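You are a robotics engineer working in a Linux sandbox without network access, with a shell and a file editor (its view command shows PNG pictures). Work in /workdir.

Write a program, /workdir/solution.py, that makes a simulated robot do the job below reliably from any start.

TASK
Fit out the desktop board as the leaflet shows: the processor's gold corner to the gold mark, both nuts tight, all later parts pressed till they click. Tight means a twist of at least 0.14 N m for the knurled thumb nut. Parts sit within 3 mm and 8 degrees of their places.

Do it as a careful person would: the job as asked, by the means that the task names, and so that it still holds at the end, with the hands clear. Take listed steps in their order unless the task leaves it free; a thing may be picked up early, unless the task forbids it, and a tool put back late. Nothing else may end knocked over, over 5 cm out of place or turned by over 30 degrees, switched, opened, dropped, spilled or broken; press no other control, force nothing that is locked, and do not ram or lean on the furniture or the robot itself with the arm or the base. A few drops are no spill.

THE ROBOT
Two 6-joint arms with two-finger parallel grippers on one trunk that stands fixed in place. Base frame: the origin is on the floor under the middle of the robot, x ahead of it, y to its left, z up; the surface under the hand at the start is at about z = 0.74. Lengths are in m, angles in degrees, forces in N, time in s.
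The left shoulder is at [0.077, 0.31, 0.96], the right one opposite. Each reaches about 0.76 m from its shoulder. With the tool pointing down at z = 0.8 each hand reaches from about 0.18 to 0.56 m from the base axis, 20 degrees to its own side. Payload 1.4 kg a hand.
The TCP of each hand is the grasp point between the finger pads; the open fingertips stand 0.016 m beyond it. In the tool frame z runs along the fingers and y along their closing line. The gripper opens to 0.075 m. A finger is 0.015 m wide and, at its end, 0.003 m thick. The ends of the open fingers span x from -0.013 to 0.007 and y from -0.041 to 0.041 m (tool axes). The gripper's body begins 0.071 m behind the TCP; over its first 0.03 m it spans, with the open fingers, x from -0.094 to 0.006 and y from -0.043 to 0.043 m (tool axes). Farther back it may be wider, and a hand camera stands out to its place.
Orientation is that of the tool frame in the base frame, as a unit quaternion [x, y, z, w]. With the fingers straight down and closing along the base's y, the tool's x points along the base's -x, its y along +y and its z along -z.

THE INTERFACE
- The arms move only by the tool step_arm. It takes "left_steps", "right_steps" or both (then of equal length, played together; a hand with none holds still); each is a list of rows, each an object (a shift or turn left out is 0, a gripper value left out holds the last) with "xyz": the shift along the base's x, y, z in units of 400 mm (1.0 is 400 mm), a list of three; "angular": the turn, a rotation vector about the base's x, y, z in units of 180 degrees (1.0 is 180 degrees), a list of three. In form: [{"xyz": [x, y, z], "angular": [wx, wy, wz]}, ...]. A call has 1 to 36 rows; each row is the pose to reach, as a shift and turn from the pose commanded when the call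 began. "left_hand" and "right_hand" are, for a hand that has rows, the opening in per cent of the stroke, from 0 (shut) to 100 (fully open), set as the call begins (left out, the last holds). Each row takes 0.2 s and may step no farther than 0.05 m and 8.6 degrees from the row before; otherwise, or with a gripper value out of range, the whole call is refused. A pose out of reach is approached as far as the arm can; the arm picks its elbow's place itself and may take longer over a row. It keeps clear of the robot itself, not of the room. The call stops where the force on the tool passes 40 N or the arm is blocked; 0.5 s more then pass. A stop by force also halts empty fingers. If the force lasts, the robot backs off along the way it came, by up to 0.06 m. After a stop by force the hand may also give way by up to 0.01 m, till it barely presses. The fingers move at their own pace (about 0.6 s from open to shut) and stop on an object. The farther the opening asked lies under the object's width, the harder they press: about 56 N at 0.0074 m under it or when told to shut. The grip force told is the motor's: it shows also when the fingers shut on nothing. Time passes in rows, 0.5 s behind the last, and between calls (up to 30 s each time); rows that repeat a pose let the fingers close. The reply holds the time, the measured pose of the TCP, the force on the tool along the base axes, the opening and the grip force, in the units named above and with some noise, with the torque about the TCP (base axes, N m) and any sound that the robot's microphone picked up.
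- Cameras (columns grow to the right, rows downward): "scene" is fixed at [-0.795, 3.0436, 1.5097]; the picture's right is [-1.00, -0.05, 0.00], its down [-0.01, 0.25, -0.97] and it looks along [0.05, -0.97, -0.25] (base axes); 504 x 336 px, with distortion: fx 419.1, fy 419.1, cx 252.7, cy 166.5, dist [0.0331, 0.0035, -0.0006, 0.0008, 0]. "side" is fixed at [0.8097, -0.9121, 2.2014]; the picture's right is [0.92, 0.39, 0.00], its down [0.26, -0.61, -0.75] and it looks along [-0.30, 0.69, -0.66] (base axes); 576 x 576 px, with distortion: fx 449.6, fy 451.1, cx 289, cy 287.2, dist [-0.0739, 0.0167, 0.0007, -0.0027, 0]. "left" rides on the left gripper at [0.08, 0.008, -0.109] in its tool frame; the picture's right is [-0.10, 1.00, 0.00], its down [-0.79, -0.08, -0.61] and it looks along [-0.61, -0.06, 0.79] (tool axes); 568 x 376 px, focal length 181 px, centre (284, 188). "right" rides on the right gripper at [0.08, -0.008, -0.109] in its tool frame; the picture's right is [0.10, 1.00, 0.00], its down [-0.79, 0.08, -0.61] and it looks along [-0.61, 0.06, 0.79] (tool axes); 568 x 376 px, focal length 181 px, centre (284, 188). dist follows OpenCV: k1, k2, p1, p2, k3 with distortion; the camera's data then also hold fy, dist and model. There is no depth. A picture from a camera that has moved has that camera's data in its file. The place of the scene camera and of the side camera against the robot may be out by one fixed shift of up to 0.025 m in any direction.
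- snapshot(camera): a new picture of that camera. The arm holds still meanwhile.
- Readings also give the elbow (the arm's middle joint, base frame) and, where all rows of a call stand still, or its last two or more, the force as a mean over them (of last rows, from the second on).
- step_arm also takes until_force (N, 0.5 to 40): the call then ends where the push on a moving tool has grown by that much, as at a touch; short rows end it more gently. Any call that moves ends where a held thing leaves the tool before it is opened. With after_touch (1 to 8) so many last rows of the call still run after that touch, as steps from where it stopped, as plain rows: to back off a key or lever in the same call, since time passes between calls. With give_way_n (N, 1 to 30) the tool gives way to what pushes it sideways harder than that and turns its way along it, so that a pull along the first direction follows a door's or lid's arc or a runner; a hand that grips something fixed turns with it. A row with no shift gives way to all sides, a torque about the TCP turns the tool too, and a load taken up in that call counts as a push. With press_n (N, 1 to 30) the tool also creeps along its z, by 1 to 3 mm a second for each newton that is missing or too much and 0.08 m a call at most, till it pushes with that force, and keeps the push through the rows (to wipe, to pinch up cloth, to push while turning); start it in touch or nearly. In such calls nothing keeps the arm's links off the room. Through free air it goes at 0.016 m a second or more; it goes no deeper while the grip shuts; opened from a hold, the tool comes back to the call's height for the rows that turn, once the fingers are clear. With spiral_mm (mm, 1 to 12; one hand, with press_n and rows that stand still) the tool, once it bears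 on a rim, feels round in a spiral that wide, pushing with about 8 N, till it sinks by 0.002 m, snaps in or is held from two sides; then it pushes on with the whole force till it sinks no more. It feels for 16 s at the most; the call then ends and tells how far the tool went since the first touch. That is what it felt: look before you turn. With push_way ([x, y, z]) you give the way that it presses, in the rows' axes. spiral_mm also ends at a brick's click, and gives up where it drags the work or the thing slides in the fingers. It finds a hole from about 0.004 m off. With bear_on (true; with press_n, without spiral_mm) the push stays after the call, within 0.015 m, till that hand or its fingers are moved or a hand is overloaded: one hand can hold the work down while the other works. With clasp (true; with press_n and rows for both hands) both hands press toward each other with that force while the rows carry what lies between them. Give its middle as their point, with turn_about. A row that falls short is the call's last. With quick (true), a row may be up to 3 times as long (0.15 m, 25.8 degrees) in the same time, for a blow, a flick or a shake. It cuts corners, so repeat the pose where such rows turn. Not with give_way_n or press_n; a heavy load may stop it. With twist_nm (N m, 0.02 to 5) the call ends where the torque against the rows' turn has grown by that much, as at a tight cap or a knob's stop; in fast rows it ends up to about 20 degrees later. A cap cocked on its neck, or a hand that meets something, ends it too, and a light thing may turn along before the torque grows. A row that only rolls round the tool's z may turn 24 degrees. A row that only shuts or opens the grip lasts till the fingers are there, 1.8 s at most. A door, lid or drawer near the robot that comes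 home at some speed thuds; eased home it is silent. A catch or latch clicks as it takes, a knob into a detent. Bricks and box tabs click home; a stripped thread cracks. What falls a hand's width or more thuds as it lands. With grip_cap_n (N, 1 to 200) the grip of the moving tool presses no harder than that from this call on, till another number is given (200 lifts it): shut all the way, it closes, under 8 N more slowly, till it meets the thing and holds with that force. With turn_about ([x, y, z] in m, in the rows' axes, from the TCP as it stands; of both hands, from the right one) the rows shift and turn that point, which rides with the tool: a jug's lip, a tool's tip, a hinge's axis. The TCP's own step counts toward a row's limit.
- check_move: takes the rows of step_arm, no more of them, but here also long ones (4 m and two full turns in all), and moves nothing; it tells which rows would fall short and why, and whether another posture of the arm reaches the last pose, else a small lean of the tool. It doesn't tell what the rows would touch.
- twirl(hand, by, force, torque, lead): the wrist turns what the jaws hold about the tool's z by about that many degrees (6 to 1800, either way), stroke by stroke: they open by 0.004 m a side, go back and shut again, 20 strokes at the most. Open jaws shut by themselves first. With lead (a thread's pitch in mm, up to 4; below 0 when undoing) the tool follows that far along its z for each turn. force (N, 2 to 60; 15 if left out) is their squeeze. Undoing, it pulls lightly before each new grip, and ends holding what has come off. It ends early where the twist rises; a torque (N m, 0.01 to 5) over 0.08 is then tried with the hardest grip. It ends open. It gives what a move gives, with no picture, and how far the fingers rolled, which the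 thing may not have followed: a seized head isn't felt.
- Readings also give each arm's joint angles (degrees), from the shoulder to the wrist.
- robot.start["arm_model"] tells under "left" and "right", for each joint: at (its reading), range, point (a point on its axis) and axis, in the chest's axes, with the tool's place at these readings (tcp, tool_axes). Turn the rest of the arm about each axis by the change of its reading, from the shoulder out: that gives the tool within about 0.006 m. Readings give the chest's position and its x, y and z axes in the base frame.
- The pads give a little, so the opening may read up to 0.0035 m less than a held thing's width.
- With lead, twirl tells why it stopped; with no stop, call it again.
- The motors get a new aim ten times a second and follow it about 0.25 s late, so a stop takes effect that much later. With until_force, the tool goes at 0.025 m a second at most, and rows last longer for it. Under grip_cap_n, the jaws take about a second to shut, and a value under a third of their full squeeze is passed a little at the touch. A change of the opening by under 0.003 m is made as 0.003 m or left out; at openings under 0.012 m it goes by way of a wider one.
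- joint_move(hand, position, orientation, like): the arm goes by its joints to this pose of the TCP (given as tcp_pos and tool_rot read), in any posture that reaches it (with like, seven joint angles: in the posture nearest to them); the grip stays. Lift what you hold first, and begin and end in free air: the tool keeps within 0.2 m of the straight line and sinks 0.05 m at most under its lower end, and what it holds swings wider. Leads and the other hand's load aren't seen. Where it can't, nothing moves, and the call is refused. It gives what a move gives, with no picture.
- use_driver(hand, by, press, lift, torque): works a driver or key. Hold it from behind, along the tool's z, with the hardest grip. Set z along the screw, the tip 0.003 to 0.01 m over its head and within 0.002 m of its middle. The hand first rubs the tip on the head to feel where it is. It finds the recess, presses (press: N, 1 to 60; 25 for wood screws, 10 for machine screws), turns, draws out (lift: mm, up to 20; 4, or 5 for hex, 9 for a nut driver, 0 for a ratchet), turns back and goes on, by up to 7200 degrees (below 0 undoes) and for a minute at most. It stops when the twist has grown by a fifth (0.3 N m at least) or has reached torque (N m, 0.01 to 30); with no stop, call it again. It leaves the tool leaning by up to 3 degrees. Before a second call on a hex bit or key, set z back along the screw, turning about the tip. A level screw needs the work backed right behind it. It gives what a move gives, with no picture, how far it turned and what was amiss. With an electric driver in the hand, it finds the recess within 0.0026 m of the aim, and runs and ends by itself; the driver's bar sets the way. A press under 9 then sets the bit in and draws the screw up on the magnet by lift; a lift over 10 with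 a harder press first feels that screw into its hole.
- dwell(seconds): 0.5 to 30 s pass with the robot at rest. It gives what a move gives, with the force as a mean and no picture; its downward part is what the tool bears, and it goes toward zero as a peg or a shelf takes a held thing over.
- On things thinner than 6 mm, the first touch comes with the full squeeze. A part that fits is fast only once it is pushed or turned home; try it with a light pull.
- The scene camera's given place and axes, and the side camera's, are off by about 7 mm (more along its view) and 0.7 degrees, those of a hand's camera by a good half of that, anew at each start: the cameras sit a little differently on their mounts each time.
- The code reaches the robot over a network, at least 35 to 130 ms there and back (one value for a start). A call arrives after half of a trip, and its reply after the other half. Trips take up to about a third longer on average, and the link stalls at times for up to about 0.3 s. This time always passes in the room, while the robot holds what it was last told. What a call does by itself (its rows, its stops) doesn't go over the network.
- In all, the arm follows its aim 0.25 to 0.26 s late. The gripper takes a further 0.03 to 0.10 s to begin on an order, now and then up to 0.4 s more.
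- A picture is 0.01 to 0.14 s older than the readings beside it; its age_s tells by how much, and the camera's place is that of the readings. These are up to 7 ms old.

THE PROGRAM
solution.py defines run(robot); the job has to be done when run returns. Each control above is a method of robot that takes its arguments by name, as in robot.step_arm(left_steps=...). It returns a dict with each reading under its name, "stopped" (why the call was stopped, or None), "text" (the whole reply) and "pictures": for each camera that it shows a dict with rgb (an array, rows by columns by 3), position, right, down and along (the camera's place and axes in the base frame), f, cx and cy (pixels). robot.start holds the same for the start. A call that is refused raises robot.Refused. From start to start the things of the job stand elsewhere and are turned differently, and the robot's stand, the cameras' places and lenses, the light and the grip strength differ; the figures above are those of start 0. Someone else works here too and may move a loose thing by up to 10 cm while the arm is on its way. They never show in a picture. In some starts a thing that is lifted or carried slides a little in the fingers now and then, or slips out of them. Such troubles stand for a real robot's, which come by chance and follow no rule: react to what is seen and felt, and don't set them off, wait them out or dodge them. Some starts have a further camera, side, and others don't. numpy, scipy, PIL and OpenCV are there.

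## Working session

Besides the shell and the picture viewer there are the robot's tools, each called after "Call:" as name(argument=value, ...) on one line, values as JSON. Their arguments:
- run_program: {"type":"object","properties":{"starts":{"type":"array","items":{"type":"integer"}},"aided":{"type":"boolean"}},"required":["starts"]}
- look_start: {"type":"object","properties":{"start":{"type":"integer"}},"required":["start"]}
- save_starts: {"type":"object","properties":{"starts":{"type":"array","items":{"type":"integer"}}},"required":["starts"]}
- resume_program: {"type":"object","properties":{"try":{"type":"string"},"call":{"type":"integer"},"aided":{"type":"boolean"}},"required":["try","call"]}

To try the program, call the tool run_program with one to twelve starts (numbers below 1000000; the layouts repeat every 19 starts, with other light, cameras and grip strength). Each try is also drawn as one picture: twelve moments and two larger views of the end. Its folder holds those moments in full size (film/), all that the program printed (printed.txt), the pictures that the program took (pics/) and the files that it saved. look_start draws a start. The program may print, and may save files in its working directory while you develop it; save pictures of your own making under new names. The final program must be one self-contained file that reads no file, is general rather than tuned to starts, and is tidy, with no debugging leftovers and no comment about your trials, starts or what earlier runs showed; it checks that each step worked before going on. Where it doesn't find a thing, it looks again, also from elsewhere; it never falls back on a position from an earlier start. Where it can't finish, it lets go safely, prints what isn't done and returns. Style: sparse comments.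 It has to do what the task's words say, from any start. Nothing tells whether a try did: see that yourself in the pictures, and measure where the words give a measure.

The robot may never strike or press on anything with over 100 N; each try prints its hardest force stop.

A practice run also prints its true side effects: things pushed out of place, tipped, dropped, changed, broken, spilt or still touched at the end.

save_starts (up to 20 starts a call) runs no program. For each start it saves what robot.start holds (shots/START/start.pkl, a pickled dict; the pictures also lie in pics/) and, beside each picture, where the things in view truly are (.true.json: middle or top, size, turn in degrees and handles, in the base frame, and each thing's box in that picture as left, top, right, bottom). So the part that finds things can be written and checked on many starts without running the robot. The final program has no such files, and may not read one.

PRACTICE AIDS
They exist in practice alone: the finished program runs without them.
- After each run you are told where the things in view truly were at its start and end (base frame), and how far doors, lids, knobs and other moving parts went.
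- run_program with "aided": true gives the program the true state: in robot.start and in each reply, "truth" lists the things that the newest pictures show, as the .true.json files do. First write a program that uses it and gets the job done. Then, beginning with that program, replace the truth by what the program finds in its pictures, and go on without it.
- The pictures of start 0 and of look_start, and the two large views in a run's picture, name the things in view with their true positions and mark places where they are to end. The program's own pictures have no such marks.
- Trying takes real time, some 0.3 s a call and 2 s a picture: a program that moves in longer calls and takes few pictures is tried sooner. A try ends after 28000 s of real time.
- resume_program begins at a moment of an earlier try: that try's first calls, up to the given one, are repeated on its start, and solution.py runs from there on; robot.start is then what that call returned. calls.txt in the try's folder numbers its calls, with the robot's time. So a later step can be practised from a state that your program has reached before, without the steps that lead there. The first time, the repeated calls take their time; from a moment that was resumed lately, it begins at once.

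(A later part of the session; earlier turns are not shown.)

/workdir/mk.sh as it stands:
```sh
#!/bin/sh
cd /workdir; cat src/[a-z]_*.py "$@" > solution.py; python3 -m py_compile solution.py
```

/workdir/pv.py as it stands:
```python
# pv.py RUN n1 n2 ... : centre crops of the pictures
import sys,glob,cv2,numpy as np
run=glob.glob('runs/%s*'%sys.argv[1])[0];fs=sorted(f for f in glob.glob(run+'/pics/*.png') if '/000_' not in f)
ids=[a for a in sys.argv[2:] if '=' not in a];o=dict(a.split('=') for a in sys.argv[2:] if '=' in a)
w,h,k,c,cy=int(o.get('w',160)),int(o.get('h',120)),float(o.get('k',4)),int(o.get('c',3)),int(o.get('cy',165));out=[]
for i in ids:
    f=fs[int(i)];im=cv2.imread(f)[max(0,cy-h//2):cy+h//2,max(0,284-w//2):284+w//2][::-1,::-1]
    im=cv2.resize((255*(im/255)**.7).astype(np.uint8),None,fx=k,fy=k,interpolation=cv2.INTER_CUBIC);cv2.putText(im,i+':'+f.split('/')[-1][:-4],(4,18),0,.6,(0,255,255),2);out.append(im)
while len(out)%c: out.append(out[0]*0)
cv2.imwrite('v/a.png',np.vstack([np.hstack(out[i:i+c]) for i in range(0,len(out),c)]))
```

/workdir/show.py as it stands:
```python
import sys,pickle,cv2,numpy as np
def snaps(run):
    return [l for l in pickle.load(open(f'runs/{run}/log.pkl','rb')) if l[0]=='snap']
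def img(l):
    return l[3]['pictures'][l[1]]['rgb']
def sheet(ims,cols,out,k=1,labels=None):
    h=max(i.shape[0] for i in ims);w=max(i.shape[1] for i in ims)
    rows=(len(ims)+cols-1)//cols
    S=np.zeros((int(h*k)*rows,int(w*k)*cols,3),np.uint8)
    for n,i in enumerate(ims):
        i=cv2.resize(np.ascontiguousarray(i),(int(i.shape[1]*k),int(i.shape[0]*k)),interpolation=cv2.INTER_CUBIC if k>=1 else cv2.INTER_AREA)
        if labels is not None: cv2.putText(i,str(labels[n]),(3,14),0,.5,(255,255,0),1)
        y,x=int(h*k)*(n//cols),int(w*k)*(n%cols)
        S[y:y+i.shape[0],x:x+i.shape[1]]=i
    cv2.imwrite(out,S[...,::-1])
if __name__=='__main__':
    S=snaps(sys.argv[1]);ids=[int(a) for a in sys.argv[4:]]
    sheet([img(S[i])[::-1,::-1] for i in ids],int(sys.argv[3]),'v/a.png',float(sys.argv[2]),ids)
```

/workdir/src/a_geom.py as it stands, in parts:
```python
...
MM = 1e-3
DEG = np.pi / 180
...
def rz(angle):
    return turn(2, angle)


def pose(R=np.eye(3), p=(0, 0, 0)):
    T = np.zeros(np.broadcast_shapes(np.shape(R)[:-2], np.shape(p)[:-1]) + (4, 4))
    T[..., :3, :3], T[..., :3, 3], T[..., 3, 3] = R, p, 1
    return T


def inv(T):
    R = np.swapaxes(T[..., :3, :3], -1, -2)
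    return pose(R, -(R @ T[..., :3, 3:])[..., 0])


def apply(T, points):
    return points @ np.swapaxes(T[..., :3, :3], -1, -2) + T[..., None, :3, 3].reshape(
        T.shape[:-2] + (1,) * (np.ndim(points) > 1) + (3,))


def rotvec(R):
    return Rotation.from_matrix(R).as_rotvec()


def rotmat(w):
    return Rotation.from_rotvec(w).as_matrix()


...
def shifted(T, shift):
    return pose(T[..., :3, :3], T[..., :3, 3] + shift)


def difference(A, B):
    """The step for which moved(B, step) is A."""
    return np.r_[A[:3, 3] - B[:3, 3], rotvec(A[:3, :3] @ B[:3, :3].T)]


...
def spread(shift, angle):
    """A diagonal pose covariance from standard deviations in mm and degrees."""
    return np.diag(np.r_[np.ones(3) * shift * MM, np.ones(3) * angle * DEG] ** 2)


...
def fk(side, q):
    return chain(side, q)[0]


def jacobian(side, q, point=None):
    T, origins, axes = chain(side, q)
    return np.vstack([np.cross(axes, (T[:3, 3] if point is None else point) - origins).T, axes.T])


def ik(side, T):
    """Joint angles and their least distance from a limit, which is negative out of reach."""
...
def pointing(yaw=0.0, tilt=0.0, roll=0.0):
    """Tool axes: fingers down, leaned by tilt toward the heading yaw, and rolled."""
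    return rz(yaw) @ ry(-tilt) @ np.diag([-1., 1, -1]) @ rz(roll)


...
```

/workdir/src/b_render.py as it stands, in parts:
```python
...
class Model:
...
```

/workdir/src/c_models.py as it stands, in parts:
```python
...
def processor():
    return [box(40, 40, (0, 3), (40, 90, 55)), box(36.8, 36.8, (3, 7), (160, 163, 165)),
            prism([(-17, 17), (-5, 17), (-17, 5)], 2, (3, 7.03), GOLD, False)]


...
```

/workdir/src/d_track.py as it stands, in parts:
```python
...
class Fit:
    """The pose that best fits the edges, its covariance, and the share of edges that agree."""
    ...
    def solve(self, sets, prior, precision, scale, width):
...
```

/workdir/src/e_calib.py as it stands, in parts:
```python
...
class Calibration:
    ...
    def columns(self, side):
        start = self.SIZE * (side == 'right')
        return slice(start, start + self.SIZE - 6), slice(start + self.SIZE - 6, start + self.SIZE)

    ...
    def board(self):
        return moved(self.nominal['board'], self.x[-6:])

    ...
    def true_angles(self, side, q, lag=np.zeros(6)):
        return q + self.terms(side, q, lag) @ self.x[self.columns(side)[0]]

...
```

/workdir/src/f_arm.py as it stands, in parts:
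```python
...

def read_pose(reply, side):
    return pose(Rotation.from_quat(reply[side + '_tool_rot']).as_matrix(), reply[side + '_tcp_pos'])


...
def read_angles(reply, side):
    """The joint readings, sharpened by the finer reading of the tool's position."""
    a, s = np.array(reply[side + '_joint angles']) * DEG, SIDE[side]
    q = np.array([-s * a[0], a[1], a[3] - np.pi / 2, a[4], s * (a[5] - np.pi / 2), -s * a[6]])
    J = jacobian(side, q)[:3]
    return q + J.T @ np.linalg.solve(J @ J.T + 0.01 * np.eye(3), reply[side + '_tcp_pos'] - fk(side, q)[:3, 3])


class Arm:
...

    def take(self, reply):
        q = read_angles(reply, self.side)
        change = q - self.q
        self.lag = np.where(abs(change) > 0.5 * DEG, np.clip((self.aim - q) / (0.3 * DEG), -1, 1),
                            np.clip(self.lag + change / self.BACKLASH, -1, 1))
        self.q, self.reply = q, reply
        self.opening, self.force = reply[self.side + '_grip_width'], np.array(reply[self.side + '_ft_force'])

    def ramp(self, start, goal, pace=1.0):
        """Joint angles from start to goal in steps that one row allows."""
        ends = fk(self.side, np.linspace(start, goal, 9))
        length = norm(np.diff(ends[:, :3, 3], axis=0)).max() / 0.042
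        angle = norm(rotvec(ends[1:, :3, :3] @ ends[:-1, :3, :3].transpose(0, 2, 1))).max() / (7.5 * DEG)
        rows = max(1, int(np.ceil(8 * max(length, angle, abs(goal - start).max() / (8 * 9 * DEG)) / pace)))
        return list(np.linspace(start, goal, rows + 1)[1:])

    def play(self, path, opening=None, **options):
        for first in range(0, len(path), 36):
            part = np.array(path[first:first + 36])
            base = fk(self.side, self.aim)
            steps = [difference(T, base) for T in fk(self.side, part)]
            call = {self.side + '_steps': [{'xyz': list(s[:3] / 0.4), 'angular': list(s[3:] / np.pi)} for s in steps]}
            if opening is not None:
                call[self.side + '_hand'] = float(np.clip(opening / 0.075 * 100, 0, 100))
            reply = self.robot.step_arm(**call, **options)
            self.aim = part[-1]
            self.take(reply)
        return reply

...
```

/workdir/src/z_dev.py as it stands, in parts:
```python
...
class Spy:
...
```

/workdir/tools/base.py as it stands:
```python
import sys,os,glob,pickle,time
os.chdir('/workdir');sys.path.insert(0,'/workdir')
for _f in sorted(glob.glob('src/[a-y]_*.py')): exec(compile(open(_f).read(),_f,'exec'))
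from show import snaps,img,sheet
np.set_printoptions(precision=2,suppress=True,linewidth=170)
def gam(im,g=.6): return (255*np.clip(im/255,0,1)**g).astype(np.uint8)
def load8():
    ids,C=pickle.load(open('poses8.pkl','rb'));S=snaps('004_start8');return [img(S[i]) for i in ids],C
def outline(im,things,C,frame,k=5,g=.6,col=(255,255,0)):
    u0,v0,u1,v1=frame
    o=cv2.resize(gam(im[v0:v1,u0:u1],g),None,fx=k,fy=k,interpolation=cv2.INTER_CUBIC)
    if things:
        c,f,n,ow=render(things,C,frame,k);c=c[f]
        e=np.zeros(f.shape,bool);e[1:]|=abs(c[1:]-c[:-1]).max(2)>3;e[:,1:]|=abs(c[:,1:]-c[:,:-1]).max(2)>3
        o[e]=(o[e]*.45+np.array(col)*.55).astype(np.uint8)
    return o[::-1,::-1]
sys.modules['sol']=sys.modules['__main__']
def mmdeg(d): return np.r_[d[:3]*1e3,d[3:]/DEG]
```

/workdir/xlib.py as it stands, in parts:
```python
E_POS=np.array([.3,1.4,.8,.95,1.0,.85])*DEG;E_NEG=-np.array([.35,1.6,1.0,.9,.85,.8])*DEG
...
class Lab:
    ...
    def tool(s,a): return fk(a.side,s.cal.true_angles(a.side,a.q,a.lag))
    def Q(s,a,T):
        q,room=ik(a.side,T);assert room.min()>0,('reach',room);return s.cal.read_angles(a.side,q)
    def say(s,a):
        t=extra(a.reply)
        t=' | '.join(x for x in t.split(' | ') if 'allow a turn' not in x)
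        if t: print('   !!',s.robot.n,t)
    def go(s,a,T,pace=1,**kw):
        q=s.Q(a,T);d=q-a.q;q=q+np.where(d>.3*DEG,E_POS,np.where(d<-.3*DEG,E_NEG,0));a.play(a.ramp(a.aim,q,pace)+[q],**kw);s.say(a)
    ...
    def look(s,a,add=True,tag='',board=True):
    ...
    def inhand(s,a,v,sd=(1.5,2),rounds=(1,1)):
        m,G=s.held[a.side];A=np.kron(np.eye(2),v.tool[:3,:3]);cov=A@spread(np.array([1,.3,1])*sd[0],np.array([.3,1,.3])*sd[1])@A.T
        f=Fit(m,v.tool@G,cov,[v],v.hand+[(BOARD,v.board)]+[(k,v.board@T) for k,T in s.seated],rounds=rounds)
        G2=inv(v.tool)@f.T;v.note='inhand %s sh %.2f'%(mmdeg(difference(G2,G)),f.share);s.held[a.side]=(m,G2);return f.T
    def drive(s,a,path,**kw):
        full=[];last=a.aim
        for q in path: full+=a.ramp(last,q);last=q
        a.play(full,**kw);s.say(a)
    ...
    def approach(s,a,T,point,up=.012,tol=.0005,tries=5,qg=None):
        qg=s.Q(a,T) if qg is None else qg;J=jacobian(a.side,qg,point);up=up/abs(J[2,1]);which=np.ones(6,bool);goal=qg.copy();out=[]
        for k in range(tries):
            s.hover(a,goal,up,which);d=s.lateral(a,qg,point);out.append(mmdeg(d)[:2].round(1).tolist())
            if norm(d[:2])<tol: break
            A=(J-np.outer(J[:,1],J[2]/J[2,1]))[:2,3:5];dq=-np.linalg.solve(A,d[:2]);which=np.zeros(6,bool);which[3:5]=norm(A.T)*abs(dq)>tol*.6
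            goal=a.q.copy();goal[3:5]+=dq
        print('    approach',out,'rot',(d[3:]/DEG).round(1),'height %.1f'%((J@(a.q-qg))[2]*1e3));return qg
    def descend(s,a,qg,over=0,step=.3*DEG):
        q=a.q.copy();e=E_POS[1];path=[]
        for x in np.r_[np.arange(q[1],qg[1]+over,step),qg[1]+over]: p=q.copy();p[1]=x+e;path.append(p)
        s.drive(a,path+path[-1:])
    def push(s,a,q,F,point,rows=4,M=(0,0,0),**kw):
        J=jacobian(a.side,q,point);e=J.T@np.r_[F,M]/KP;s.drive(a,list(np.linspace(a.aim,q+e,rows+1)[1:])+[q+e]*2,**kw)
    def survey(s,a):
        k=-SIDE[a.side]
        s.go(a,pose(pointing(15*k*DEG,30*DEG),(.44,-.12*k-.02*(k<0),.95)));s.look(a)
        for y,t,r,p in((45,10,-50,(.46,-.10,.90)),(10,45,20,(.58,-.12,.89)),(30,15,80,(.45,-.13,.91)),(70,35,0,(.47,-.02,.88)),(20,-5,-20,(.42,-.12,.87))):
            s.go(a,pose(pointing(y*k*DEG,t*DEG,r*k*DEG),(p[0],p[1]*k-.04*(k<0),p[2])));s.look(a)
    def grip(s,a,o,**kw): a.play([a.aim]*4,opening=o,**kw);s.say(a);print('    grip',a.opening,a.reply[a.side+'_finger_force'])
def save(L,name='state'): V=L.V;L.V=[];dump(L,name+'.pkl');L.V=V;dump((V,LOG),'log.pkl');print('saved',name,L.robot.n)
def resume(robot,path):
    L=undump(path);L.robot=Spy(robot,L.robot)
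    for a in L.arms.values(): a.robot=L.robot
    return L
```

```bash
cd /workdir; cat > x3.py <<'EOF'
def run(robot):
    robot=Spy(robot);L=Lab(robot);R=L.arms['right'];A=L.arms['left'];cal=L.cal
    try:
        L.go(A,pose(pointing(20*DEG),(.3,.42,.98)));L.survey(R);save(L,'survey')
        cpu=Model(processor());P=pose(rz(6*DEG),(.324,-.253,.753));G=pose(pointing(90*DEG),(0,0,.0146+.003))
        for h,r in((.07,(4,3,2,1,1)),(.022,(2,1,1))):
            L.go(R,shifted(P@G,h*Z),opening=.06);v=L.look(R,False,board=h>.05);P[2,3]=.753
            f=Fit(cpu,P,np.diag(np.r_[.01,.01,.0002,.005,.005,.1]**2),[v],v.hand,rounds=r);P=f.T;print('cpu',P[:3,3]*1e3,rotvec(P[:3,:3])/DEG,f.share,f.count)
        qg=L.approach(R,P@G,P[:3,3],.012,.001);L.descend(R,qg,-.15*DEG)
        for k in range(4):
            v=L.look(R,False,board=False);f=Fit(cpu,P,spread(np.array([2,2,.2]),.5),[v],v.hand,rounds=(1,1));d=difference(v.tool,f.T@G);print('at grasp',mmdeg(difference(f.T,P)),mmdeg(d),f.share)
            if d[2]<.0007: break
            L.drive(R,[R.aim+np.array([0,d[2]/.3*.7,0,0,0,0])]*2)
        L.grip(R,0);L.held['right']=(cpu,inv(v.tool)@f.T);L.held['right'][1][1,3]=0;v=L.look(R,False,board=False);L.inhand(R,v,(1,1),rounds=(2,1,1));print(v.note)
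        L.go(R,shifted(L.tool(R),.06*Z),.5);v=L.look(R,False,board=False);L.inhand(R,v,(.5,.5));print(v.note,mmdeg(difference(inv(L.held['right'][1]),G)))
        seat=lambda d:cal.board@pose(p=(-.048+d[0]*MM,-.015+d[1]*MM,.003+d[2]*MM))
        aim=lambda d:seat(d)@inv(L.held['right'][1])
        def where(tag,add=True):
            v=L.look(R,add,tag);keep=L.held['right'];T=L.inhand(R,v,(.2,.5));L.held['right']=keep;d=difference(inv(v.board)@T,pose(p=(-.048,-.015,.003)))
            print(robot.n,' >>',tag,mmdeg(d),'kin',mmdeg(difference(L.tool(R)@keep[1],seat((0,0,0))))[:3],'F',R.force,v.note[-7:]);return v,T
        L.go(R,aim((0,0,70)));where('high');save(L,'held')
        for k,off in enumerate([(0,0),(0,0),(0,0),(.8,0),(0,-.8),(-1.2,0),(0,1.2),(1,1),(2,0),(-2,0),(0,2),(0,-2)]):
            print('=== trial',off);p=seat((0,0,3))[:3,3];qg=L.approach(R,aim((*off,2.7)),p,.008,.002)
            L.descend(R,qg,.6*DEG);where('down',False)
            L.push(R,R.q+[0,1.4*DEG,0,0,0,0],(0,0,-12),p);where('press',False)
            L.go(R,aim((0,0,25)),.5)
    finally: save(L)
EOF
./mk.sh xlib.py x3.py
```

```text
(no output)
```

Call:
run_program(starts=[8])

```text
start 8: the program ran to its end; ended at 155 s after 99 calls; force stops 0; side effects: desktop processor is still touched; picture: runs/010_start8/film.png
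truly, at the start (base frame, m): desktop processor middle [0.324, -0.253, 0.756], turned -84.0 degrees; socket frame middle [0.344, -0.379, 0.757], turned -84.0 degrees; finned cooler middle [0.536, -0.275, 0.757], turned -92.0 degrees; knurled thumb nut middle [0.686, -0.194, 0.752], turned 50.0 degrees; knurled thumb nut middle [0.69, -0.238, 0.752], turned -10.0 degrees; cooler fan middle [0.623, -0.277, 0.747], turned 28.0 degrees; red memory stick middle [0.388, 0.341, 0.763], turned -90.0 degrees; red memory stick middle [0.388, 0.295, 0.763], turned -90.0 degrees; stick drive middle [0.405, -0.261, 0.755], turned -84.0 degrees; drive heat sink middle [0.42, -0.37, 0.758], turned -84.0 degrees; long heat sink middle [0.566, -0.425, 0.747], turned 40.0 degrees; long heat sink middle [0.326, 0.063, 0.747], turned -1.0 degrees; square heat sink middle [0.556, 0.361, 0.752], turned 0.0 degrees; twin fan video card middle [0.601, 0.261, 0.781], turned -90.0 degrees; fast network card middle [0.401, 0.151, 0.748], turned 60.0 degrees; wireless module middle [0.421, 0.391, 0.744], turned -159.0 degrees
truly, at the end (base frame, m): desktop processor middle [0.464, -0.045, 0.783], turned -91.0 degrees; socket frame middle [0.344, -0.379, 0.757], turned -84.0 degrees; finned cooler middle [0.536, -0.275, 0.757], turned -92.0 degrees; knurled thumb nut middle [0.686, -0.194, 0.752], turned 50.0 degrees; knurled thumb nut middle [0.69, -0.238, 0.752], turned -10.0 degrees; cooler fan middle [0.623, -0.277, 0.747], turned 28.0 degrees; red memory stick middle [0.388, 0.341, 0.763], turned -90.0 degrees; red memory stick middle [0.388, 0.295, 0.763], turned -90.0 degrees; stick drive middle [0.405, -0.261, 0.755], turned -84.0 degrees; drive heat sink middle [0.42, -0.37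, 0.758], turned -84.0 degrees; long heat sink middle [0.566, -0.425, 0.747], turned 40.0 degrees; long heat sink middle [0.326, 0.063, 0.747], turned -1.0 degrees; square heat sink middle [0.556, 0.361, 0.752], turned 0.0 degrees; twin fan video card middle [0.601, 0.261, 0.781], turned -90.0 degrees; fast network card middle [0.401, 0.151, 0.748], turned 60.0 degrees; wireless module middle [0.421, 0.391, 0.744], turned -159.0 degrees
)
    approach [[-1.0, -0.2]] rot [-0.   0.1  0. ] height 8.6
48  >> down [ 0.6  -2.38  2.93 -0.17  0.09 -0.32] kin [ 0.34 -0.04  2.64] F [-10.3  -6.9   3.2] sh 0.88
50  >> press [ 0.6  -2.46  2.89  0.    0.06 -0.27] kin [-0.26  0.07  0.36] F [-4.1 -2.2 14.7] sh 0.87
=== trial (0, -0.8)
    approach [[1.2, -0.4]] rot [-0.1 -0.2 -0.1] height 8.0
54  >> down [ 1.65 -3.05  3.03 -0.81 -0.09 -0.33] kin [1.3  0.19 2.8 ] F [-2.7 -1.9  4.5] sh 0.89
56  >> press [ 1.72 -3.09  2.9  -1.19 -0.32 -0.21] kin [ 0.87 -0.42  0.12] F [-2.5 -1.4 16. ] sh 0.89
=== trial (-1.2, 0)
    approach [[-0.5, 0.6]] rot [-0.   0.1 -0.1] height 6.8
60  >> down [-0.35 -1.48  3.14 -0.3   0.08 -0.4 ] kin [ 0.53 -0.06  3.11] F [1.5 1.1 3.7] sh 0.87
62  >> press [-0.37 -1.43  3.02 -0.35 -0.03 -0.35] kin [-0.24 -0.5   0.33] F [-0.9 -0.4 15.2] sh 0.87
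=== trial (0, 1.2)
    approach [[0.9, -1.1]] rot [-0.  -0.3  0.1] height 9.3
66  >> down [ 1.31 -2.69  3.   -0.17 -0.15 -0.23] kin [1.51 0.23 2.8 ] F [1.1 0.2 5.6] sh 0.87
68  >> press [ 1.28 -2.72  2.88 -0.21 -0.1  -0.21] kin [-0.68 -0.74  0.03] F [ 1.3  0.3 16. ] sh 0.89
=== trial (1, 1)
    approach [[-1.3, 0.2]] rot [ 0.1  0.2 -0. ] height 8.3
72  >> down [ 0.31 -1.01  3.03 -0.66  0.32 -0.28] kin [0.31 0.52 2.76] F [-7.5 -5.9  3.8] sh 0.89
74  >> press [ 0.28 -0.97  2.83 -1.08 -0.02 -0.07] kin [0.45 0.24 0.07] F [-2.7 -1.2 15.5] sh 0.88
=== trial (2, 0)
    approach [[0.4, 0.2]] rot [-0.1  0.1  0.2] height 6.9
78  >> down [ 2.76 -2.69  2.82 -0.14  0.08 -0.2 ] kin [2.08 0.88 2.76] F [-3.2 -2.1  3.4] sh 0.85
80  >> press [ 2.74 -2.72  2.85 -0.32  0.06 -0.1 ] kin [0.96 0.16 0.16] F [ 1.8  1.2 16.9] sh 0.86
=== trial (-2, 0)
    approach [[0.4, 0.4]] rot [ 0.  -0.1 -0. ] height 9.0
84  >> down [-0.56 -2.03  2.94 -0.31 -0.08 -0.38] kin [ 0.03 -0.43  3.02] F [-1.5 -1.5  5. ] sh 0.86
86  >> press [-0.63 -2.06  2.91 -0.31 -0.02 -0.34] kin [-2.07 -1.2   0.05] F [-6.6 -3.7 16.6] sh 0.86
=== trial (0, 2)
    approach [[-0.2, -0.4]] rot [-0.  -0.1  0.2] height 7.5
90  >> down [ 0.92 -0.8   2.95 -1.04  0.15 -0.19] kin [ 0.3  -0.35  2.49] F [-8.9 -6.7  4.3] sh 0.87
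92  >> press [ 0.83 -0.81  2.89 -1.28 -0.02 -0.01] kin [-0.21 -0.74  0.01] F [-4.9 -2.9 15.4] sh 0.87
=== trial (0, -2)
    approach [[1.0, -0.5]] rot [ 0.1 -0.1 -0.3] height 8.2
96  >> down [ 1.97 -4.43  3.15 -0.16 -0.15 -0.64] kin [ 1.84 -1.49  2.92] F [-2.1 -1.7  3.9] sh 0.84
98  >> press [ 2.06 -4.36  3.12 -0.23 -0.26 -0.54] kin [ 1.01 -2.28 -0.03] F [-4.8 -2.7 15.9] sh 0.85
saved state 99
```

```bash
cd /workdir; head -32 runs/010_start8/printed.txt; python pv.py 010 14 19 23 29 35 33 w=130 h=100 k=4.5
```

```text
3  d [-36.43  29.9    7.09   1.41  -0.46  -0.33] share 0.93 n 403
5  d [-0.97  5.95 -1.71  0.54 -0.34  0.53] share 0.90 n 393
7  d [ 1.96  1.97  1.5   0.07 -0.    0.38] share 0.83 n 362
9  d [ 0.96  0.01  0.4  -0.23 -0.37  0.12] share 0.92 n 400
11  d [ 0.88  2.23  0.67  0.4  -0.19  0.07] share 0.86 n 374
13  d [-1.66 -1.34 -0.08 -0.39  0.53  0.11] share 0.91 n 395
saved survey 13
15  d [-0.31 -1.87 -1.22 -0.33 -0.06 -0.2 ] share 0.84 n 366
cpu [ 317.04 -258.25  752.96] [0.02 0.01 5.53] 0.9696920196977857 189.72235168000157
cpu [ 316.31 -258.06  752.8 ] [-0.06  0.    5.81] 0.9656168319790761 229.22903924372852
    approach [[0.5, -0.1]] rot [ 0.3 -0.5 -0.5] height 8.3
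at grasp [ 0.54  2.38 -0.34 -0.71 -0.24  0.09] [-1.79 -2.96 -2.71  0.84  0.25 -0.45] 0.9018816700444222
    grip 0.0388 51.1
inhand [-0.08 -0.17  0.51 -0.05  0.54  0.2 ] sh 0.87
inhand [-0.5  -0.1   0.43 -0.04  0.38  0.04] sh 0.87 [-0.26 -3.58 -1.87  1.79  0.08 -0.21]
26  >> high [-2.4  -2.81 67.75 -0.04  0.67 -0.22] kin [-2.46 -2.92 67.66] F [-8.8 -7.  -1.5] sh 0.92
saved held 26
=== trial (0, 0)
    approach [[-0.7, 0.1]] rot [ 0.2 -0.  -0.2] height 8.5
29  >> down [ 0.52 -2.38  3.34  0.2   0.03 -0.54] kin [ 0.8  -0.92  3.07] F [-6.4 -4.3  4.7] sh 0.87
31  >> press [ 0.46 -2.47  2.96  0.26 -0.05 -0.48] kin [ 0.2  -0.45  0.32] F [ 6.   5.3 17.4] sh 0.88
=== trial (0, 0)
    approach [[-0.0, 2.1], [1.2, 0.4]] rot [-0.2 -0.3 -0. ] height 9.1
36  >> down [ 1.97 -1.32  2.91 -0.59 -0.21 -0.37] kin [ 2.35 -0.03  2.87] F [-9.1 -6.8  2.3] sh 0.88
38  >> press [ 1.97 -1.29  2.96 -0.49 -0.32 -0.3 ] kin [1.72 0.12 0.13] F [ 1.7  2.3 15.7] sh 0.91
=== trial (0, 0)
    approach [[-0.7, -0.4]] rot [ 0.1  0.2 -0.1] height 7.8
42  >> down [-0.08 -2.95  3.18 -0.3   0.37 -0.5 ] kin [-0.63  0.38  3.12] F [-2.6 -1.9  4.2] sh 0.87
44  >> press [-0.13 -2.96  2.96 -0.96 -0.01 -0.23] kin [-0.81 -0.91 -0.06] F [-3.  -1.5 16. ] sh 0.89
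=== trial (0.8, 0)
    approach [[-1.0, -0.2]] rot [-0.   0.1  0. ] height 8.6
48  >> down [ 0.6  -2.38  2.93 -0.17  0.09 -0.32] kin [ 0.34 -0.04  2.64] F [-10.3  -6.9   3.2] sh 0.88
```

View /workdir/v/a.png

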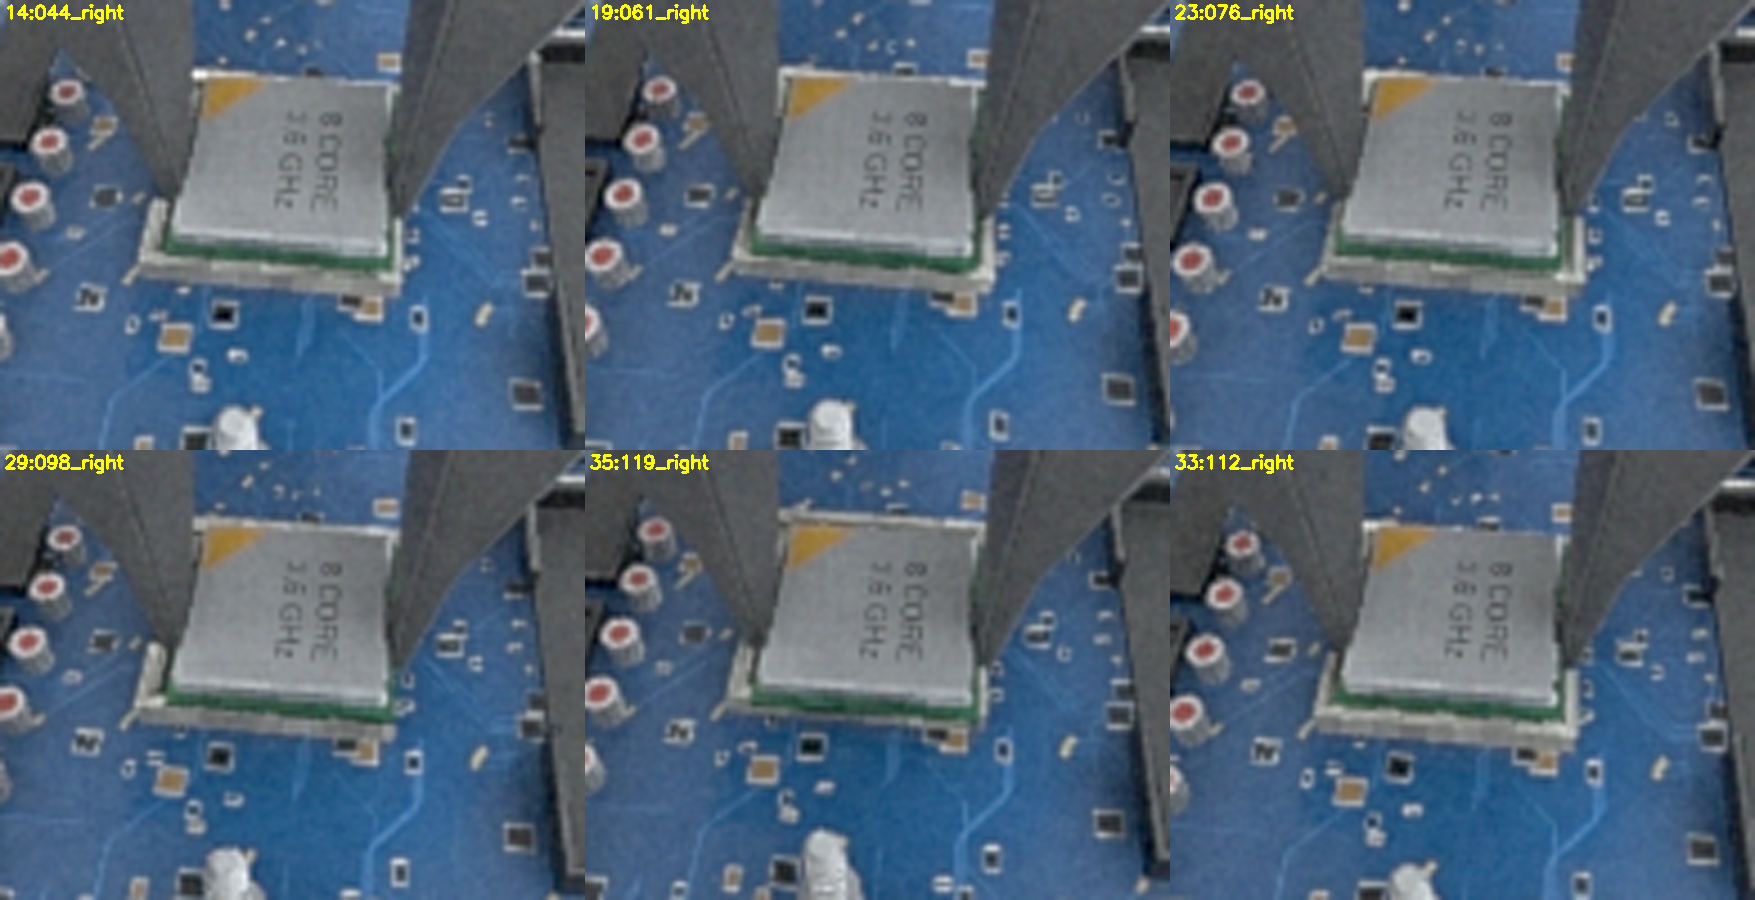

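```bash
cd /workdir; cat > t30.py <<'EOF'
exec(open('tools/base.py').read());exec(open('xlib.py').read())
V,LOG=pickle.load(open('runs/010_start8/log.pkl','rb'));L=pickle.load(open('runs/010_start8/state.pkl','rb'));cal=L.cal
print((cal.x[cal.columns('right')[0]]/DEG).reshape(5,6))
for v in V:
    if v['tag'] in('down','press','high'):
        T=fk('right',cal.true_angles('right',v['q']));d=difference(v['tool'],T);J=jacobian('right',v['q'])
        print(v['n'],v['tag'],mmdeg(d),np.linalg.solve(J,d)/DEG,v['lag'].round(1))
print(V[-1]['q']/DEG)
EOF
python t30.py
```

```text
[[-0.17 -0.7   0.83 -0.17 -1.1   0.11]
 [ 0.    0.02  0.17  0.22  0.26 -0.01]
 [-0.2  -0.07 -0.03  0.15 -0.04  0.12]
 [-0.08 -0.01 -0.01 -0.03 -0.26  0.08]
 [-0.01  0.   -0.01 -0.05 -0.02  0.01]]
26 high [ 0.41 -2.1   0.5  -0.03  0.07 -0.31] [-0.24 -0.19  0.24  0.01  0.02  0.07] [ 1.  1. -1.  1.  1.  1.]
29 down [ 0.99 -1.81  0.68  0.01  0.05 -0.22] [-0.26 -0.07 -0.03  0.13  0.04 -0.04] [ 0.7  1.   0.9 -1.  -1.   1. ]
31 press [ 0.84 -1.13  3.16 -0.09 -0.2  -0.17] [-0.11 -0.38  0.01  0.26 -0.19  0.06] [-0.2  1.   1.  -1.   0.2  0.3]
36 down [ 0.58 -1.15  0.44  0.    0.09 -0.2 ] [-0.17  0.01 -0.13  0.18  0.05  0.03] [ 0.2  1.   1.  -1.  -1.   0.3]
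38 press [ 1.05 -1.35  3.15 -0.04 -0.25 -0.18] [-0.14 -0.45  0.15  0.12 -0.18  0.03] [ 0.1  1.   0.3 -1.   0.3  0.3]
42 down [ 0.48 -1.53  0.53 -0.01  0.06 -0.21] [-0.19 -0.1   0.07  0.08  0.03  0.02] [-1.   1.   1.  -0.9  1.   0.3]
44 press [ 0.86 -0.76  3.42 -0.14 -0.31 -0.07] [-0.03 -0.42  0.02  0.22 -0.3   0.03] [-0.5  1.   1.  -1.  -1.   0.3]
48 down [ 0.8  -1.52  0.71  0.05 -0.06 -0.2 ] [-0.21 -0.21  0.24 -0.11  0.   -0.01] [-0.3  1.   0.4 -1.   0.2 -0.3]
50 press [ 0.99 -1.08  3.   -0.11 -0.29 -0.08] [-0.08 -0.41  0.11  0.13 -0.26 -0.01] [-0.7  1.   0.3 -1.   1.  -0.3]
54 down [ 0.64 -1.9   0.67  0.03  0.07 -0.27] [-0.25 -0.15  0.13  0.06  0.06  0.02] [-0.6  1.   1.  -1.  -0.8 -1. ]
56 press [ 0.87 -0.98  3.19 -0.09 -0.24 -0.11] [-0.08 -0.4   0.04  0.21 -0.22  0.02] [-0.8  1.   1.  -1.  -1.  -1. ]
60 down [ 0.33 -1.71  0.41 -0.06  0.11 -0.16] [-0.19 -0.07  0.06  0.14  0.02 -0.03] [ 0.5  1.   1.  -1.   0.2  1. ]
62 press [ 1.43 -1.96  3.05 -0.09 -0.29 -0.16] [-0.2  -0.46  0.2   0.09 -0.24 -0.05] [ 1.  1.  1. -1.  1.  1.]
66 down [ 0.4  -1.82  0.7  -0.05  0.13 -0.21] [-0.22 -0.08 -0.01  0.23  0.04 -0.01] [-0.3  1.   1.  -1.  -1.  -1. ]
68 press [ 1.16 -1.71  3.27 -0.09 -0.25 -0.18] [-0.17 -0.46  0.15  0.17 -0.22  0.  ] [-0.4  1.  -1.   1.   0.3 -1. ]
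72 down [ 0.82 -1.57  0.74  0.12  0.03 -0.28] [-0.25 -0.17  0.14 -0.02  0.11  0.03] [ 0.2  1.   0.4 -0.6  0.3 -0.3]
74 press [ 0.93 -1.47  3.14 -0.11 -0.33 -0.16] [-0.11 -0.53  0.32  0.01 -0.29  0.04] [ 0.5  1.   0.2 -1.  -0.2 -0.3]
78 down [ 0.42 -1.71  0.39 -0.02  0.   -0.2 ] [-0.19 -0.18  0.27 -0.07 -0.02  0.01] [-1.   1.  -1.  -1.  -0.4 -1. ]
80 press [ 0.89 -1.43  3.08 -0.09 -0.29 -0.12] [-0.11 -0.51  0.3   0.03 -0.24 -0.  ] [-1.   1.  -1.   0.1 -0.2 -1. ]
84 down [ 0.4  -1.43  0.39 -0.03  0.05 -0.2 ] [-0.17 -0.08  0.07  0.07  0.01  0.03] [ 0.2  1.   1.  -1.   0.3  0.3]
86 press [ 1.11 -1.15  3.22 -0.05 -0.32 -0.14] [-0.11 -0.48  0.19  0.06 -0.23  0.02] [-0.   1.  -1.   0.5  1.   0.4]
90 down [ 0.8  -1.75  0.85  0.03  0.08 -0.26] [-0.25 -0.09 -0.02  0.16  0.07  0.01] [ 0.6  1.  -1.   1.  -0.3 -1. ]
92 press [ 1.19 -1.39  3.24 -0.19 -0.25 -0.13] [-0.11 -0.32 -0.11  0.34 -0.31  0.01] [ 0.7  1.  -1.   1.  -0.3 -1. ]
96 down [ 0.18 -1.39  0.5  -0.02  0.05 -0.14] [-0.15 -0.15  0.17  0.03  0.01 -0.01] [-1.   1.   1.  -1.   0.5 -1. ]
98 press [ 1.22 -0.98  3.34 -0.05 -0.31 -0.06] [-0.1  -0.43  0.06  0.15 -0.22 -0.05] [-0.7  1.   1.  -1.   0.4 -1. ]
[ 35.77  61.45 -31.28  57.79   2.69 -53.3 ]
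```

```bash
cd /workdir; python - <<'EOF'
s=open('src/f_arm.py').read()
old=s[s.index("    def take(self, reply):"):s.index("    def ramp(")]
new='''    def take(self, reply, path=()):
        """Takes the readings. Which way each gear last turned is reckoned from the aims on the way."""
        q, last = read_angles(reply, self.side), self.q
        for aim in list(path) + [None]:
            now = q if aim is None else np.clip(last, aim - FORWARD, aim - BACKWARD)
            if aim is None and len(path):
                now = np.where(abs(now - last) < 0.7 * DEG, np.where((now - last) * self.lag < 0, last, now), now)
            self.lag, last = np.clip(self.lag + (now - last) / self.BACKLASH, -1, 1), now
        self.q, self.reply = q, reply
        self.opening, self.force = reply[self.side + '_grip_width'], np.array(reply[self.side + '_ft_force'])

'''
s=s.replace(old,new).replace("            self.take(reply)\n        return","            self.take(reply, part)\n        return")
s=s.replace("def read_pose(","FORWARD = DEG * np.array([0.3, 1.4, 0.8, 0.95, 1.0, 0.85])\nBACKWARD = -DEG * np.array([0.35, 1.6, 1.0, 0.9, 0.85, 0.8])\nSTIFFNESS = np.array([66, 66, 66, 30, 9, 9.])\n\n\ndef read_pose(",1)
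open('src/f_arm.py','w').write(s)
s=open('xlib.py').read()
s=s.replace("def Q(s,a,T):\n        q,room=ik(a.side,T);assert room.min()>0,('reach',room);return s.cal.read_angles(a.side,q)","def Q(s,a,T,lag=np.zeros(6)):\n        q,room=ik(a.side,T);assert room.min()>0,('reach',room);return s.cal.read_angles(a.side,q,lag)")
s=s.replace("qg=s.Q(a,T) if qg is None","qg=s.Q(a,T,np.array([1,1,1,-1,1,1])) if qg is None")
open('xlib.py','w').write(s)
EOF
cat > x4.py <<'EOF'
def run(robot):
    L=resume(robot,'/workdir/runs/010_start8/held.pkl');robot=L.robot;R=L.arms['right'];cal=L.cal
    try:
        seat=lambda d:cal.board@pose(p=(-.048+d[0]*MM,-.015+d[1]*MM,.003+d[2]*MM))
        aim=lambda d:seat(d)@inv(L.held['right'][1])
        def where(tag,add=False):
            v=L.look(R,add,tag);keep=L.held['right'];T=L.inhand(R,v,(.2,.5));L.held['right']=keep;d=difference(inv(v.board)@T,pose(p=(-.048,-.015,.003)))
            print(robot.n,' >>',tag,mmdeg(d),'F',R.force,v.note[-7:]);return v,T
        p=seat((0,0,3))[:3,3]
        for k in range(2): L.approach(R,aim((0,0,2.7)),p,.008,.002);where('cal',True)
        for k,(off,mm,n) in enumerate([((1.5,0),4,8),((0,-1.5),8,8),((-1,1),12,8),((1.5,1),8,3),((-1.5,-1),12,15)]):
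            print('=== trial',off,mm,n);qg=L.approach(R,aim((*off,2.7)),p,.008,.002)
            L.descend(R,qg,.3*DEG);where('down')
            t=R.reply['t'];R.play([R.aim]*3,press_n=n,spiral_mm=mm,push_way=[0,0,-1]);L.say(R);print('time',R.reply['t']-t);where('spiral')
            R.aim=R.q;R.play(R.ramp(R.aim,L.Q(R,aim((0,0,90))),.5))
            T=fk('right',R.aim);R.take(robot.joint_move(hand='right',position=list(T[:3,3]),orientation=list(Rotation.from_matrix(T[:3,:3]).as_quat())));L.say(R)
            L.go(R,aim((0,0,25)),.5)
        for k,(sx,sy,tilt,F,Fz) in enumerate([(1,1,3,4,4),(-1,1,3,4,4),(1,-1,3,6,4),(-1,-1,3,6,6),(1,1,2,6,6),(-1,1,4,8,6)]):
            print('=== tuck',sx,sy,tilt,F,Fz);c=np.array([sx*.02,sy*.02,0]);u=np.array([sx,sy,0.])
            def at(t,off,z): return seat((0,0,0))@pose(rotmat(np.cross(Z,u)*t*DEG),c-u*off*MM+z*MM*Z)@pose(p=-c)@inv(L.held['right'][1])
            pc=apply(seat((0,0,0)),c);qg=L.approach(R,at(tilt,1.8,.5),pc,.010,.002);L.descend(R,qg,.3*DEG);where('down')
            f=cal.board[:3,:3]@np.array([sx*F,sy*F,-Fz]);q0=R.q.copy()
            q1=q0+L.Q(R,at(tilt,0,.5))-L.Q(R,at(tilt,1.8,.5));L.push(R,q1,f,pc);where('slid')
            q0=R.q.copy();dq=L.Q(R,at(0,0,0))-L.Q(R,at(tilt,0,.5));e=np.where(dq>0,E_POS,E_NEG)*np.clip(abs(dq)/(.5*DEG),0,1)
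            L.push(R,q0+dq+e,f,p,rows=6);where('righted')
            L.push(R,R.q,(0,0,-12),p);where('press')
            L.push(R,R.q,(0,0,6),p);L.go(R,aim((0,0,25)),.5)
    finally: save(L)
EOF
./mk.sh xlib.py x4.py
```

```text
(no output)
```

Call:
resume_program(try="010_start8", call=26)

```text
start 8: the program ran to its end; ended at 296 s after 117 calls; force stops 0; side effects: desktop processor is still touched; picture: runs/011_start8/film.png
truly, at the start (base frame, m): desktop processor middle [0.324, -0.253, 0.756], turned -84.0 degrees; socket frame middle [0.344, -0.379, 0.757], turned -84.0 degrees; finned cooler middle [0.536, -0.275, 0.757], turned -92.0 degrees; knurled thumb nut middle [0.686, -0.194, 0.752], turned 50.0 degrees; knurled thumb nut middle [0.69, -0.238, 0.752], turned -10.0 degrees; cooler fan middle [0.623, -0.277, 0.747], turned 28.0 degrees; red memory stick middle [0.388, 0.341, 0.763], turned -90.0 degrees; red memory stick middle [0.388, 0.295, 0.763], turned -90.0 degrees; stick drive middle [0.405, -0.261, 0.755], turned -84.0 degrees; drive heat sink middle [0.42, -0.37, 0.758], turned -84.0 degrees; long heat sink middle [0.566, -0.425, 0.747], turned 40.0 degrees; long heat sink middle [0.326, 0.063, 0.747], turned -1.0 degrees; square heat sink middle [0.556, 0.361, 0.752], turned 0.0 degrees; twin fan video card middle [0.601, 0.261, 0.781], turned -90.0 degrees; fast network card middle [0.401, 0.151, 0.748], turned 60.0 degrees; wireless module middle [0.421, 0.391, 0.744], turned -159.0 degrees
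truly, at the end (base frame, m): desktop processor middle [0.462, -0.039, 0.785], turned -90.0 degrees; socket frame middle [0.344, -0.379, 0.757], turned -84.0 degrees; finned cooler middle [0.536, -0.275, 0.757], turned -92.0 degrees; knurled thumb nut middle [0.686, -0.194, 0.752], turned 50.0 degrees; knurled thumb nut middle [0.69, -0.238, 0.752], turned -10.0 degrees; cooler fan middle [0.623, -0.277, 0.747], turned 28.0 degrees; red memory stick middle [0.388, 0.341, 0.763], turned -90.0 degrees; red memory stick middle [0.388, 0.295, 0.763], turned -90.0 degrees; stick drive middle [0.405, -0.261, 0.755], turned -84.0 degrees; drive heat sink middle [0.42, -0.37, 0.758], turned -84.0 degrees; long heat sink middle [0.566, -0.425, 0.747], turned 40.0 degrees; long heat sink middle [0.326, 0.063, 0.747], turned -1.0 degrees; square heat sink middle [0.556, 0.361, 0.752], turned 0.0 degrees; twin fan video card middle [0.601, 0.261, 0.781], turned -90.0 degrees; fast network card middle [0.401, 0.151, 0.748], turned 60.0 degrees; wireless module middle [0.421, 0.391, 0.744], turned -159.0 degrees
0  >> down [-0.81 -0.88  3.66 -2.22  2.8   0.04] F [-6.1 -4.8  3.1] sh 0.89
82  >> slid [ 9.01 10.14  3.26 -0.34  1.16  0.61] F [-4.  -4.4  1.9] sh 0.84
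84  >> righted [13.07 17.57  2.69  3.4  -2.37  2.32] F [8.3 6.  0.5] sh 0.81
86  >> press [13.09 17.54  2.81  3.55 -2.44  2.37] F [-2.1 -2.5 13.2] sh 0.81
=== tuck -1 1 3 4 4
    approach [[0.3, 0.5]] rot [0.2 0.2 0.1] height 8.4
91  >> down [ 2.17 -1.16  2.57 -3.06 -2.82  0.08] F [-3.5 -3.5  2.6] sh 0.86
93  >> slid [-0.04  0.44  1.24 -2.24 -2.38  0.15] F [ 0.1 -8.1  3.6] sh 0.80
95 righted d [-4.47  5.15 -0.23 -0.03 -0.68  0.72] share 0.45 n 197
95  >> righted [-4.85  5.17 -1.7   1.11  0.53  0.88] F [-3.2 -9.2  6.5] sh 0.82
97 press d [-3.22  2.76 -1.84 -0.44 -0.78  0.53] share 0.46 n 198
97  >> press [-3.62  3.6  -3.12 -1.46  0.4   0.69] F [-3.7 -1.8 12. ] sh 0.80
=== tuck 1 -1 3 6 4
    approach [[0.3, -0.4]] rot [-0.4 -0.3 -0.1] height 11.3
102  >> down [-1.64  0.97  2.85  2.96  2.71 -0.18] F [-7.8 -6.4  3.6] sh 0.79
104  >> slid [ 0.4  -0.14  1.01  3.25  2.19  0.14] F [ 1.  11.4  3.5] sh 0.83
106  >> righted [ 0.55 -0.13 -0.12  1.03 -0.1   0.11] F [ 4.2 13.1  4.1] sh 0.81
108  >> press [ 0.52 -0.17 -0.25  1.04 -0.18  0.11] F [ 2.3  3.  12.9] sh 0.83
=== tuck -1 -1 3 6 6
    approach [[-0.6, -0.8]] rot [0.2 0.1 0.1] height 10.4
113  >> down [ 1.07  0.67  1.72  3.64 -2.86  0.05] F [-1.6 -1.9  3.8] sh 0.84
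115  >> slid [ 0.52 -0.01  1.61  4.11 -3.36 -0.11] F [ 7.9  6.  11.2] sh 0.88
117  >> righted [ 0.41  0.04 -0.05  1.36 -0.33 -0.36] F [-2.7 -1.4 12. ] sh 0.85
119  >> press [ 0.36  0.02 -0.1   1.3  -0.34 -0.35] F [ 1.   0.9 13.3] sh 0.85
=== tuck 1 1 2 6 6
    approach [[0.7, 0.9]] rot [ 0.2 -0.1 -0. ] height 10.2
124  >> down [-0.73 -1.08  3.39 -1.88  1.7   0.02] F [-4.4 -2.1  3.4] sh 0.87
126  >> slid [ 9.76 16.43  2.65  1.07 -0.07  1.63] F [-9.9 -7.7  1. ] sh 0.82
128  >> righted [19.4  31.53  5.35  6.35 -3.69  3.85] F [9.2 5.2 1.7] sh 0.76
130  >> press [19.66 31.76  5.38  6.59 -3.77  3.9 ] F [ 0.  -1.4 12.5] sh 0.74
=== tuck -1 1 4 8 6
    approach [[-0.8, 0.5]] rot [-0.1  0.3 -0.2] height 8.3
135  >> down [ 1.2  -1.33  3.59 -3.92 -3.79 -0.24] F [-6.6 -6.5  2.3] sh 0.80
137 slid d [-4.51  8.04  0.73  0.09 -0.24  0.8 ] share 0.43 n 186
137  >> slid [-5.9   9.27  1.76 -3.67 -2.95  0.6 ] F [13.9 -3.8  7.9] sh 0.74
139  >> righted [-26.94  34.75   4.06   3.44   4.19   0.92] F [-3.9 -8.2  9.6] sh 0.83
141  >> press [-27.1   34.72   4.3    3.45   4.26   0.96] F [ 3.2  1.1 13.3] sh 0.83
saved state 143
```

```bash
cd /workdir; head -42 runs/011_start8/printed.txt | cut -c1-330
```

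```text
    approach [[-0.9, 0.1]] rot [ 0.3  0.2 -0.2] height 9.0
28  >> cal [ 1.66  0.59 11.32  0.69 -0.55 -0.21] F [1.  0.3 1.9] sh 0.86
    approach [[-0.7, 0.4]] rot [ 0.2 -0.1 -0.2] height 8.5
30  >> cal [ 2.25  2.09 11.04  0.6  -1.01 -0.22] F [1.1 0.2 3.4] sh 0.85
=== trial (1.5, 0) 4 8
    approach [[-2.2, -1.3], [-1.3, -1.8], [-1.6, -1.8], [1.1, -0.1]] rot [ 0.4 -0.3  0.1] height 6.5
36  >> down [1.03 0.43 1.9  0.41 0.02 0.16] F [-2.1 -0.9  3. ] sh 0.80
   !! 37 the right tool went since the first touch: [-0.0003, 0.0, 0.0]
time 18.400000000000006
38  >> spiral [ 0.39  0.03  0.11  1.12 -0.85  0.63] F [-8.7 -3.8  8.5] sh 0.85
=== trial (0, -1.5) 8 8
    approach [[1.8, 1.9], [-1.0, -0.9]] rot [-0.2  0.3 -0.1] height 8.5
45  >> down [-1.45 -1.45  2.75 -0.05  0.42 -0.07] F [-0.7 -0.7  3.1] sh 0.84
   !! 46 the right tool went since the first touch: [0.0, 0.0002, -0.0002]
time 18.400000000000006
47  >> spiral [-1.58 -1.38  2.55 -0.62  0.71 -0.07] F [ 3.6  7.5 11. ] sh 0.88
=== trial (-1, 1) 12 8
    approach [[2.0, 3.0], [-1.3, -1.6], [-0.3, -1.8]] rot [-0.9  0.1  0.1] height 10.6
55  >> down [-0.85  0.93  2.07 -0.26 -0.08  0.22] F [-3.1 -2.3  1.6] sh 0.74
   !! 56 the right tool went since the first touch: [0.0001, -0.0004, 0.0004]
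time 18.5
57  >> spiral [ 0.24  0.13  0.22  0.26 -1.07  1.01] F [ 5.8  7.8 11.1] sh 0.86
=== trial (1.5, 1) 8 3
    approach [[0.0, 0.0]] rot [ 0.2 -0.2 -0.1] height 4.7
63  >> down [ 0.15 -0.19 -0.19  0.74  0.15 -0.08] F [-3.5 -3.2  4.1] sh 0.84
   !! 64 the right tool went since the first touch: [-0.0001, 0.0001, -0.0002]
time 18.0
65  >> spiral [ 0.13 -0.22 -0.28 -0.08 -0.05  0.11] F [5.4 7.5 7.7] sh 0.83
=== trial (-1.5, -1) 12 15
    approach [[2.4, 0.9], [0.2, -1.5]] rot [-0.3  0.4 -0.2] height 10.3
72  >> down [-1.8  -1.06  3.32 -0.32  0.4  -0.05] F [-2.5 -1.5  2.7] sh 0.87
   !! 73 the right tool went since the first touch: [0.0, 0.0001, 0.0]
time 18.5
74  >> spiral [-1.98 -1.22  2.7  -0.76  0.4   0.07] F [ 5.3  6.8 12.5] sh 0.88
=== tuck 1 1 3 4 4
    approach [[1.0, 1.2]] rot [ 0.4 -0.1 -0. ] height 11.3
80  >> down [-0.81 -0.88  3.66 -2.22  2.8   0.04] F [-6.1 -4.8  3.1] sh 0.89
82  >> slid [ 9.01 10.14  3.26 -0.34  1.16  0.61] F [-4.  -4.4  1.9] sh 0.84
84  >> righted [13.07 17.57  2.69  3.4  -2.37  2.32] F [8.3 6.  0.5] sh 0.81
86  >> press [13.09 17.54  2.81  3.55 -2.44  2.37] F [-2.1 -2.5 13.2] sh 0.81
=== tuck -1 1 3 4 4
    approach [[0.3, 0.5]] rot [0.2 0.2 0.1] height 8.4
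```

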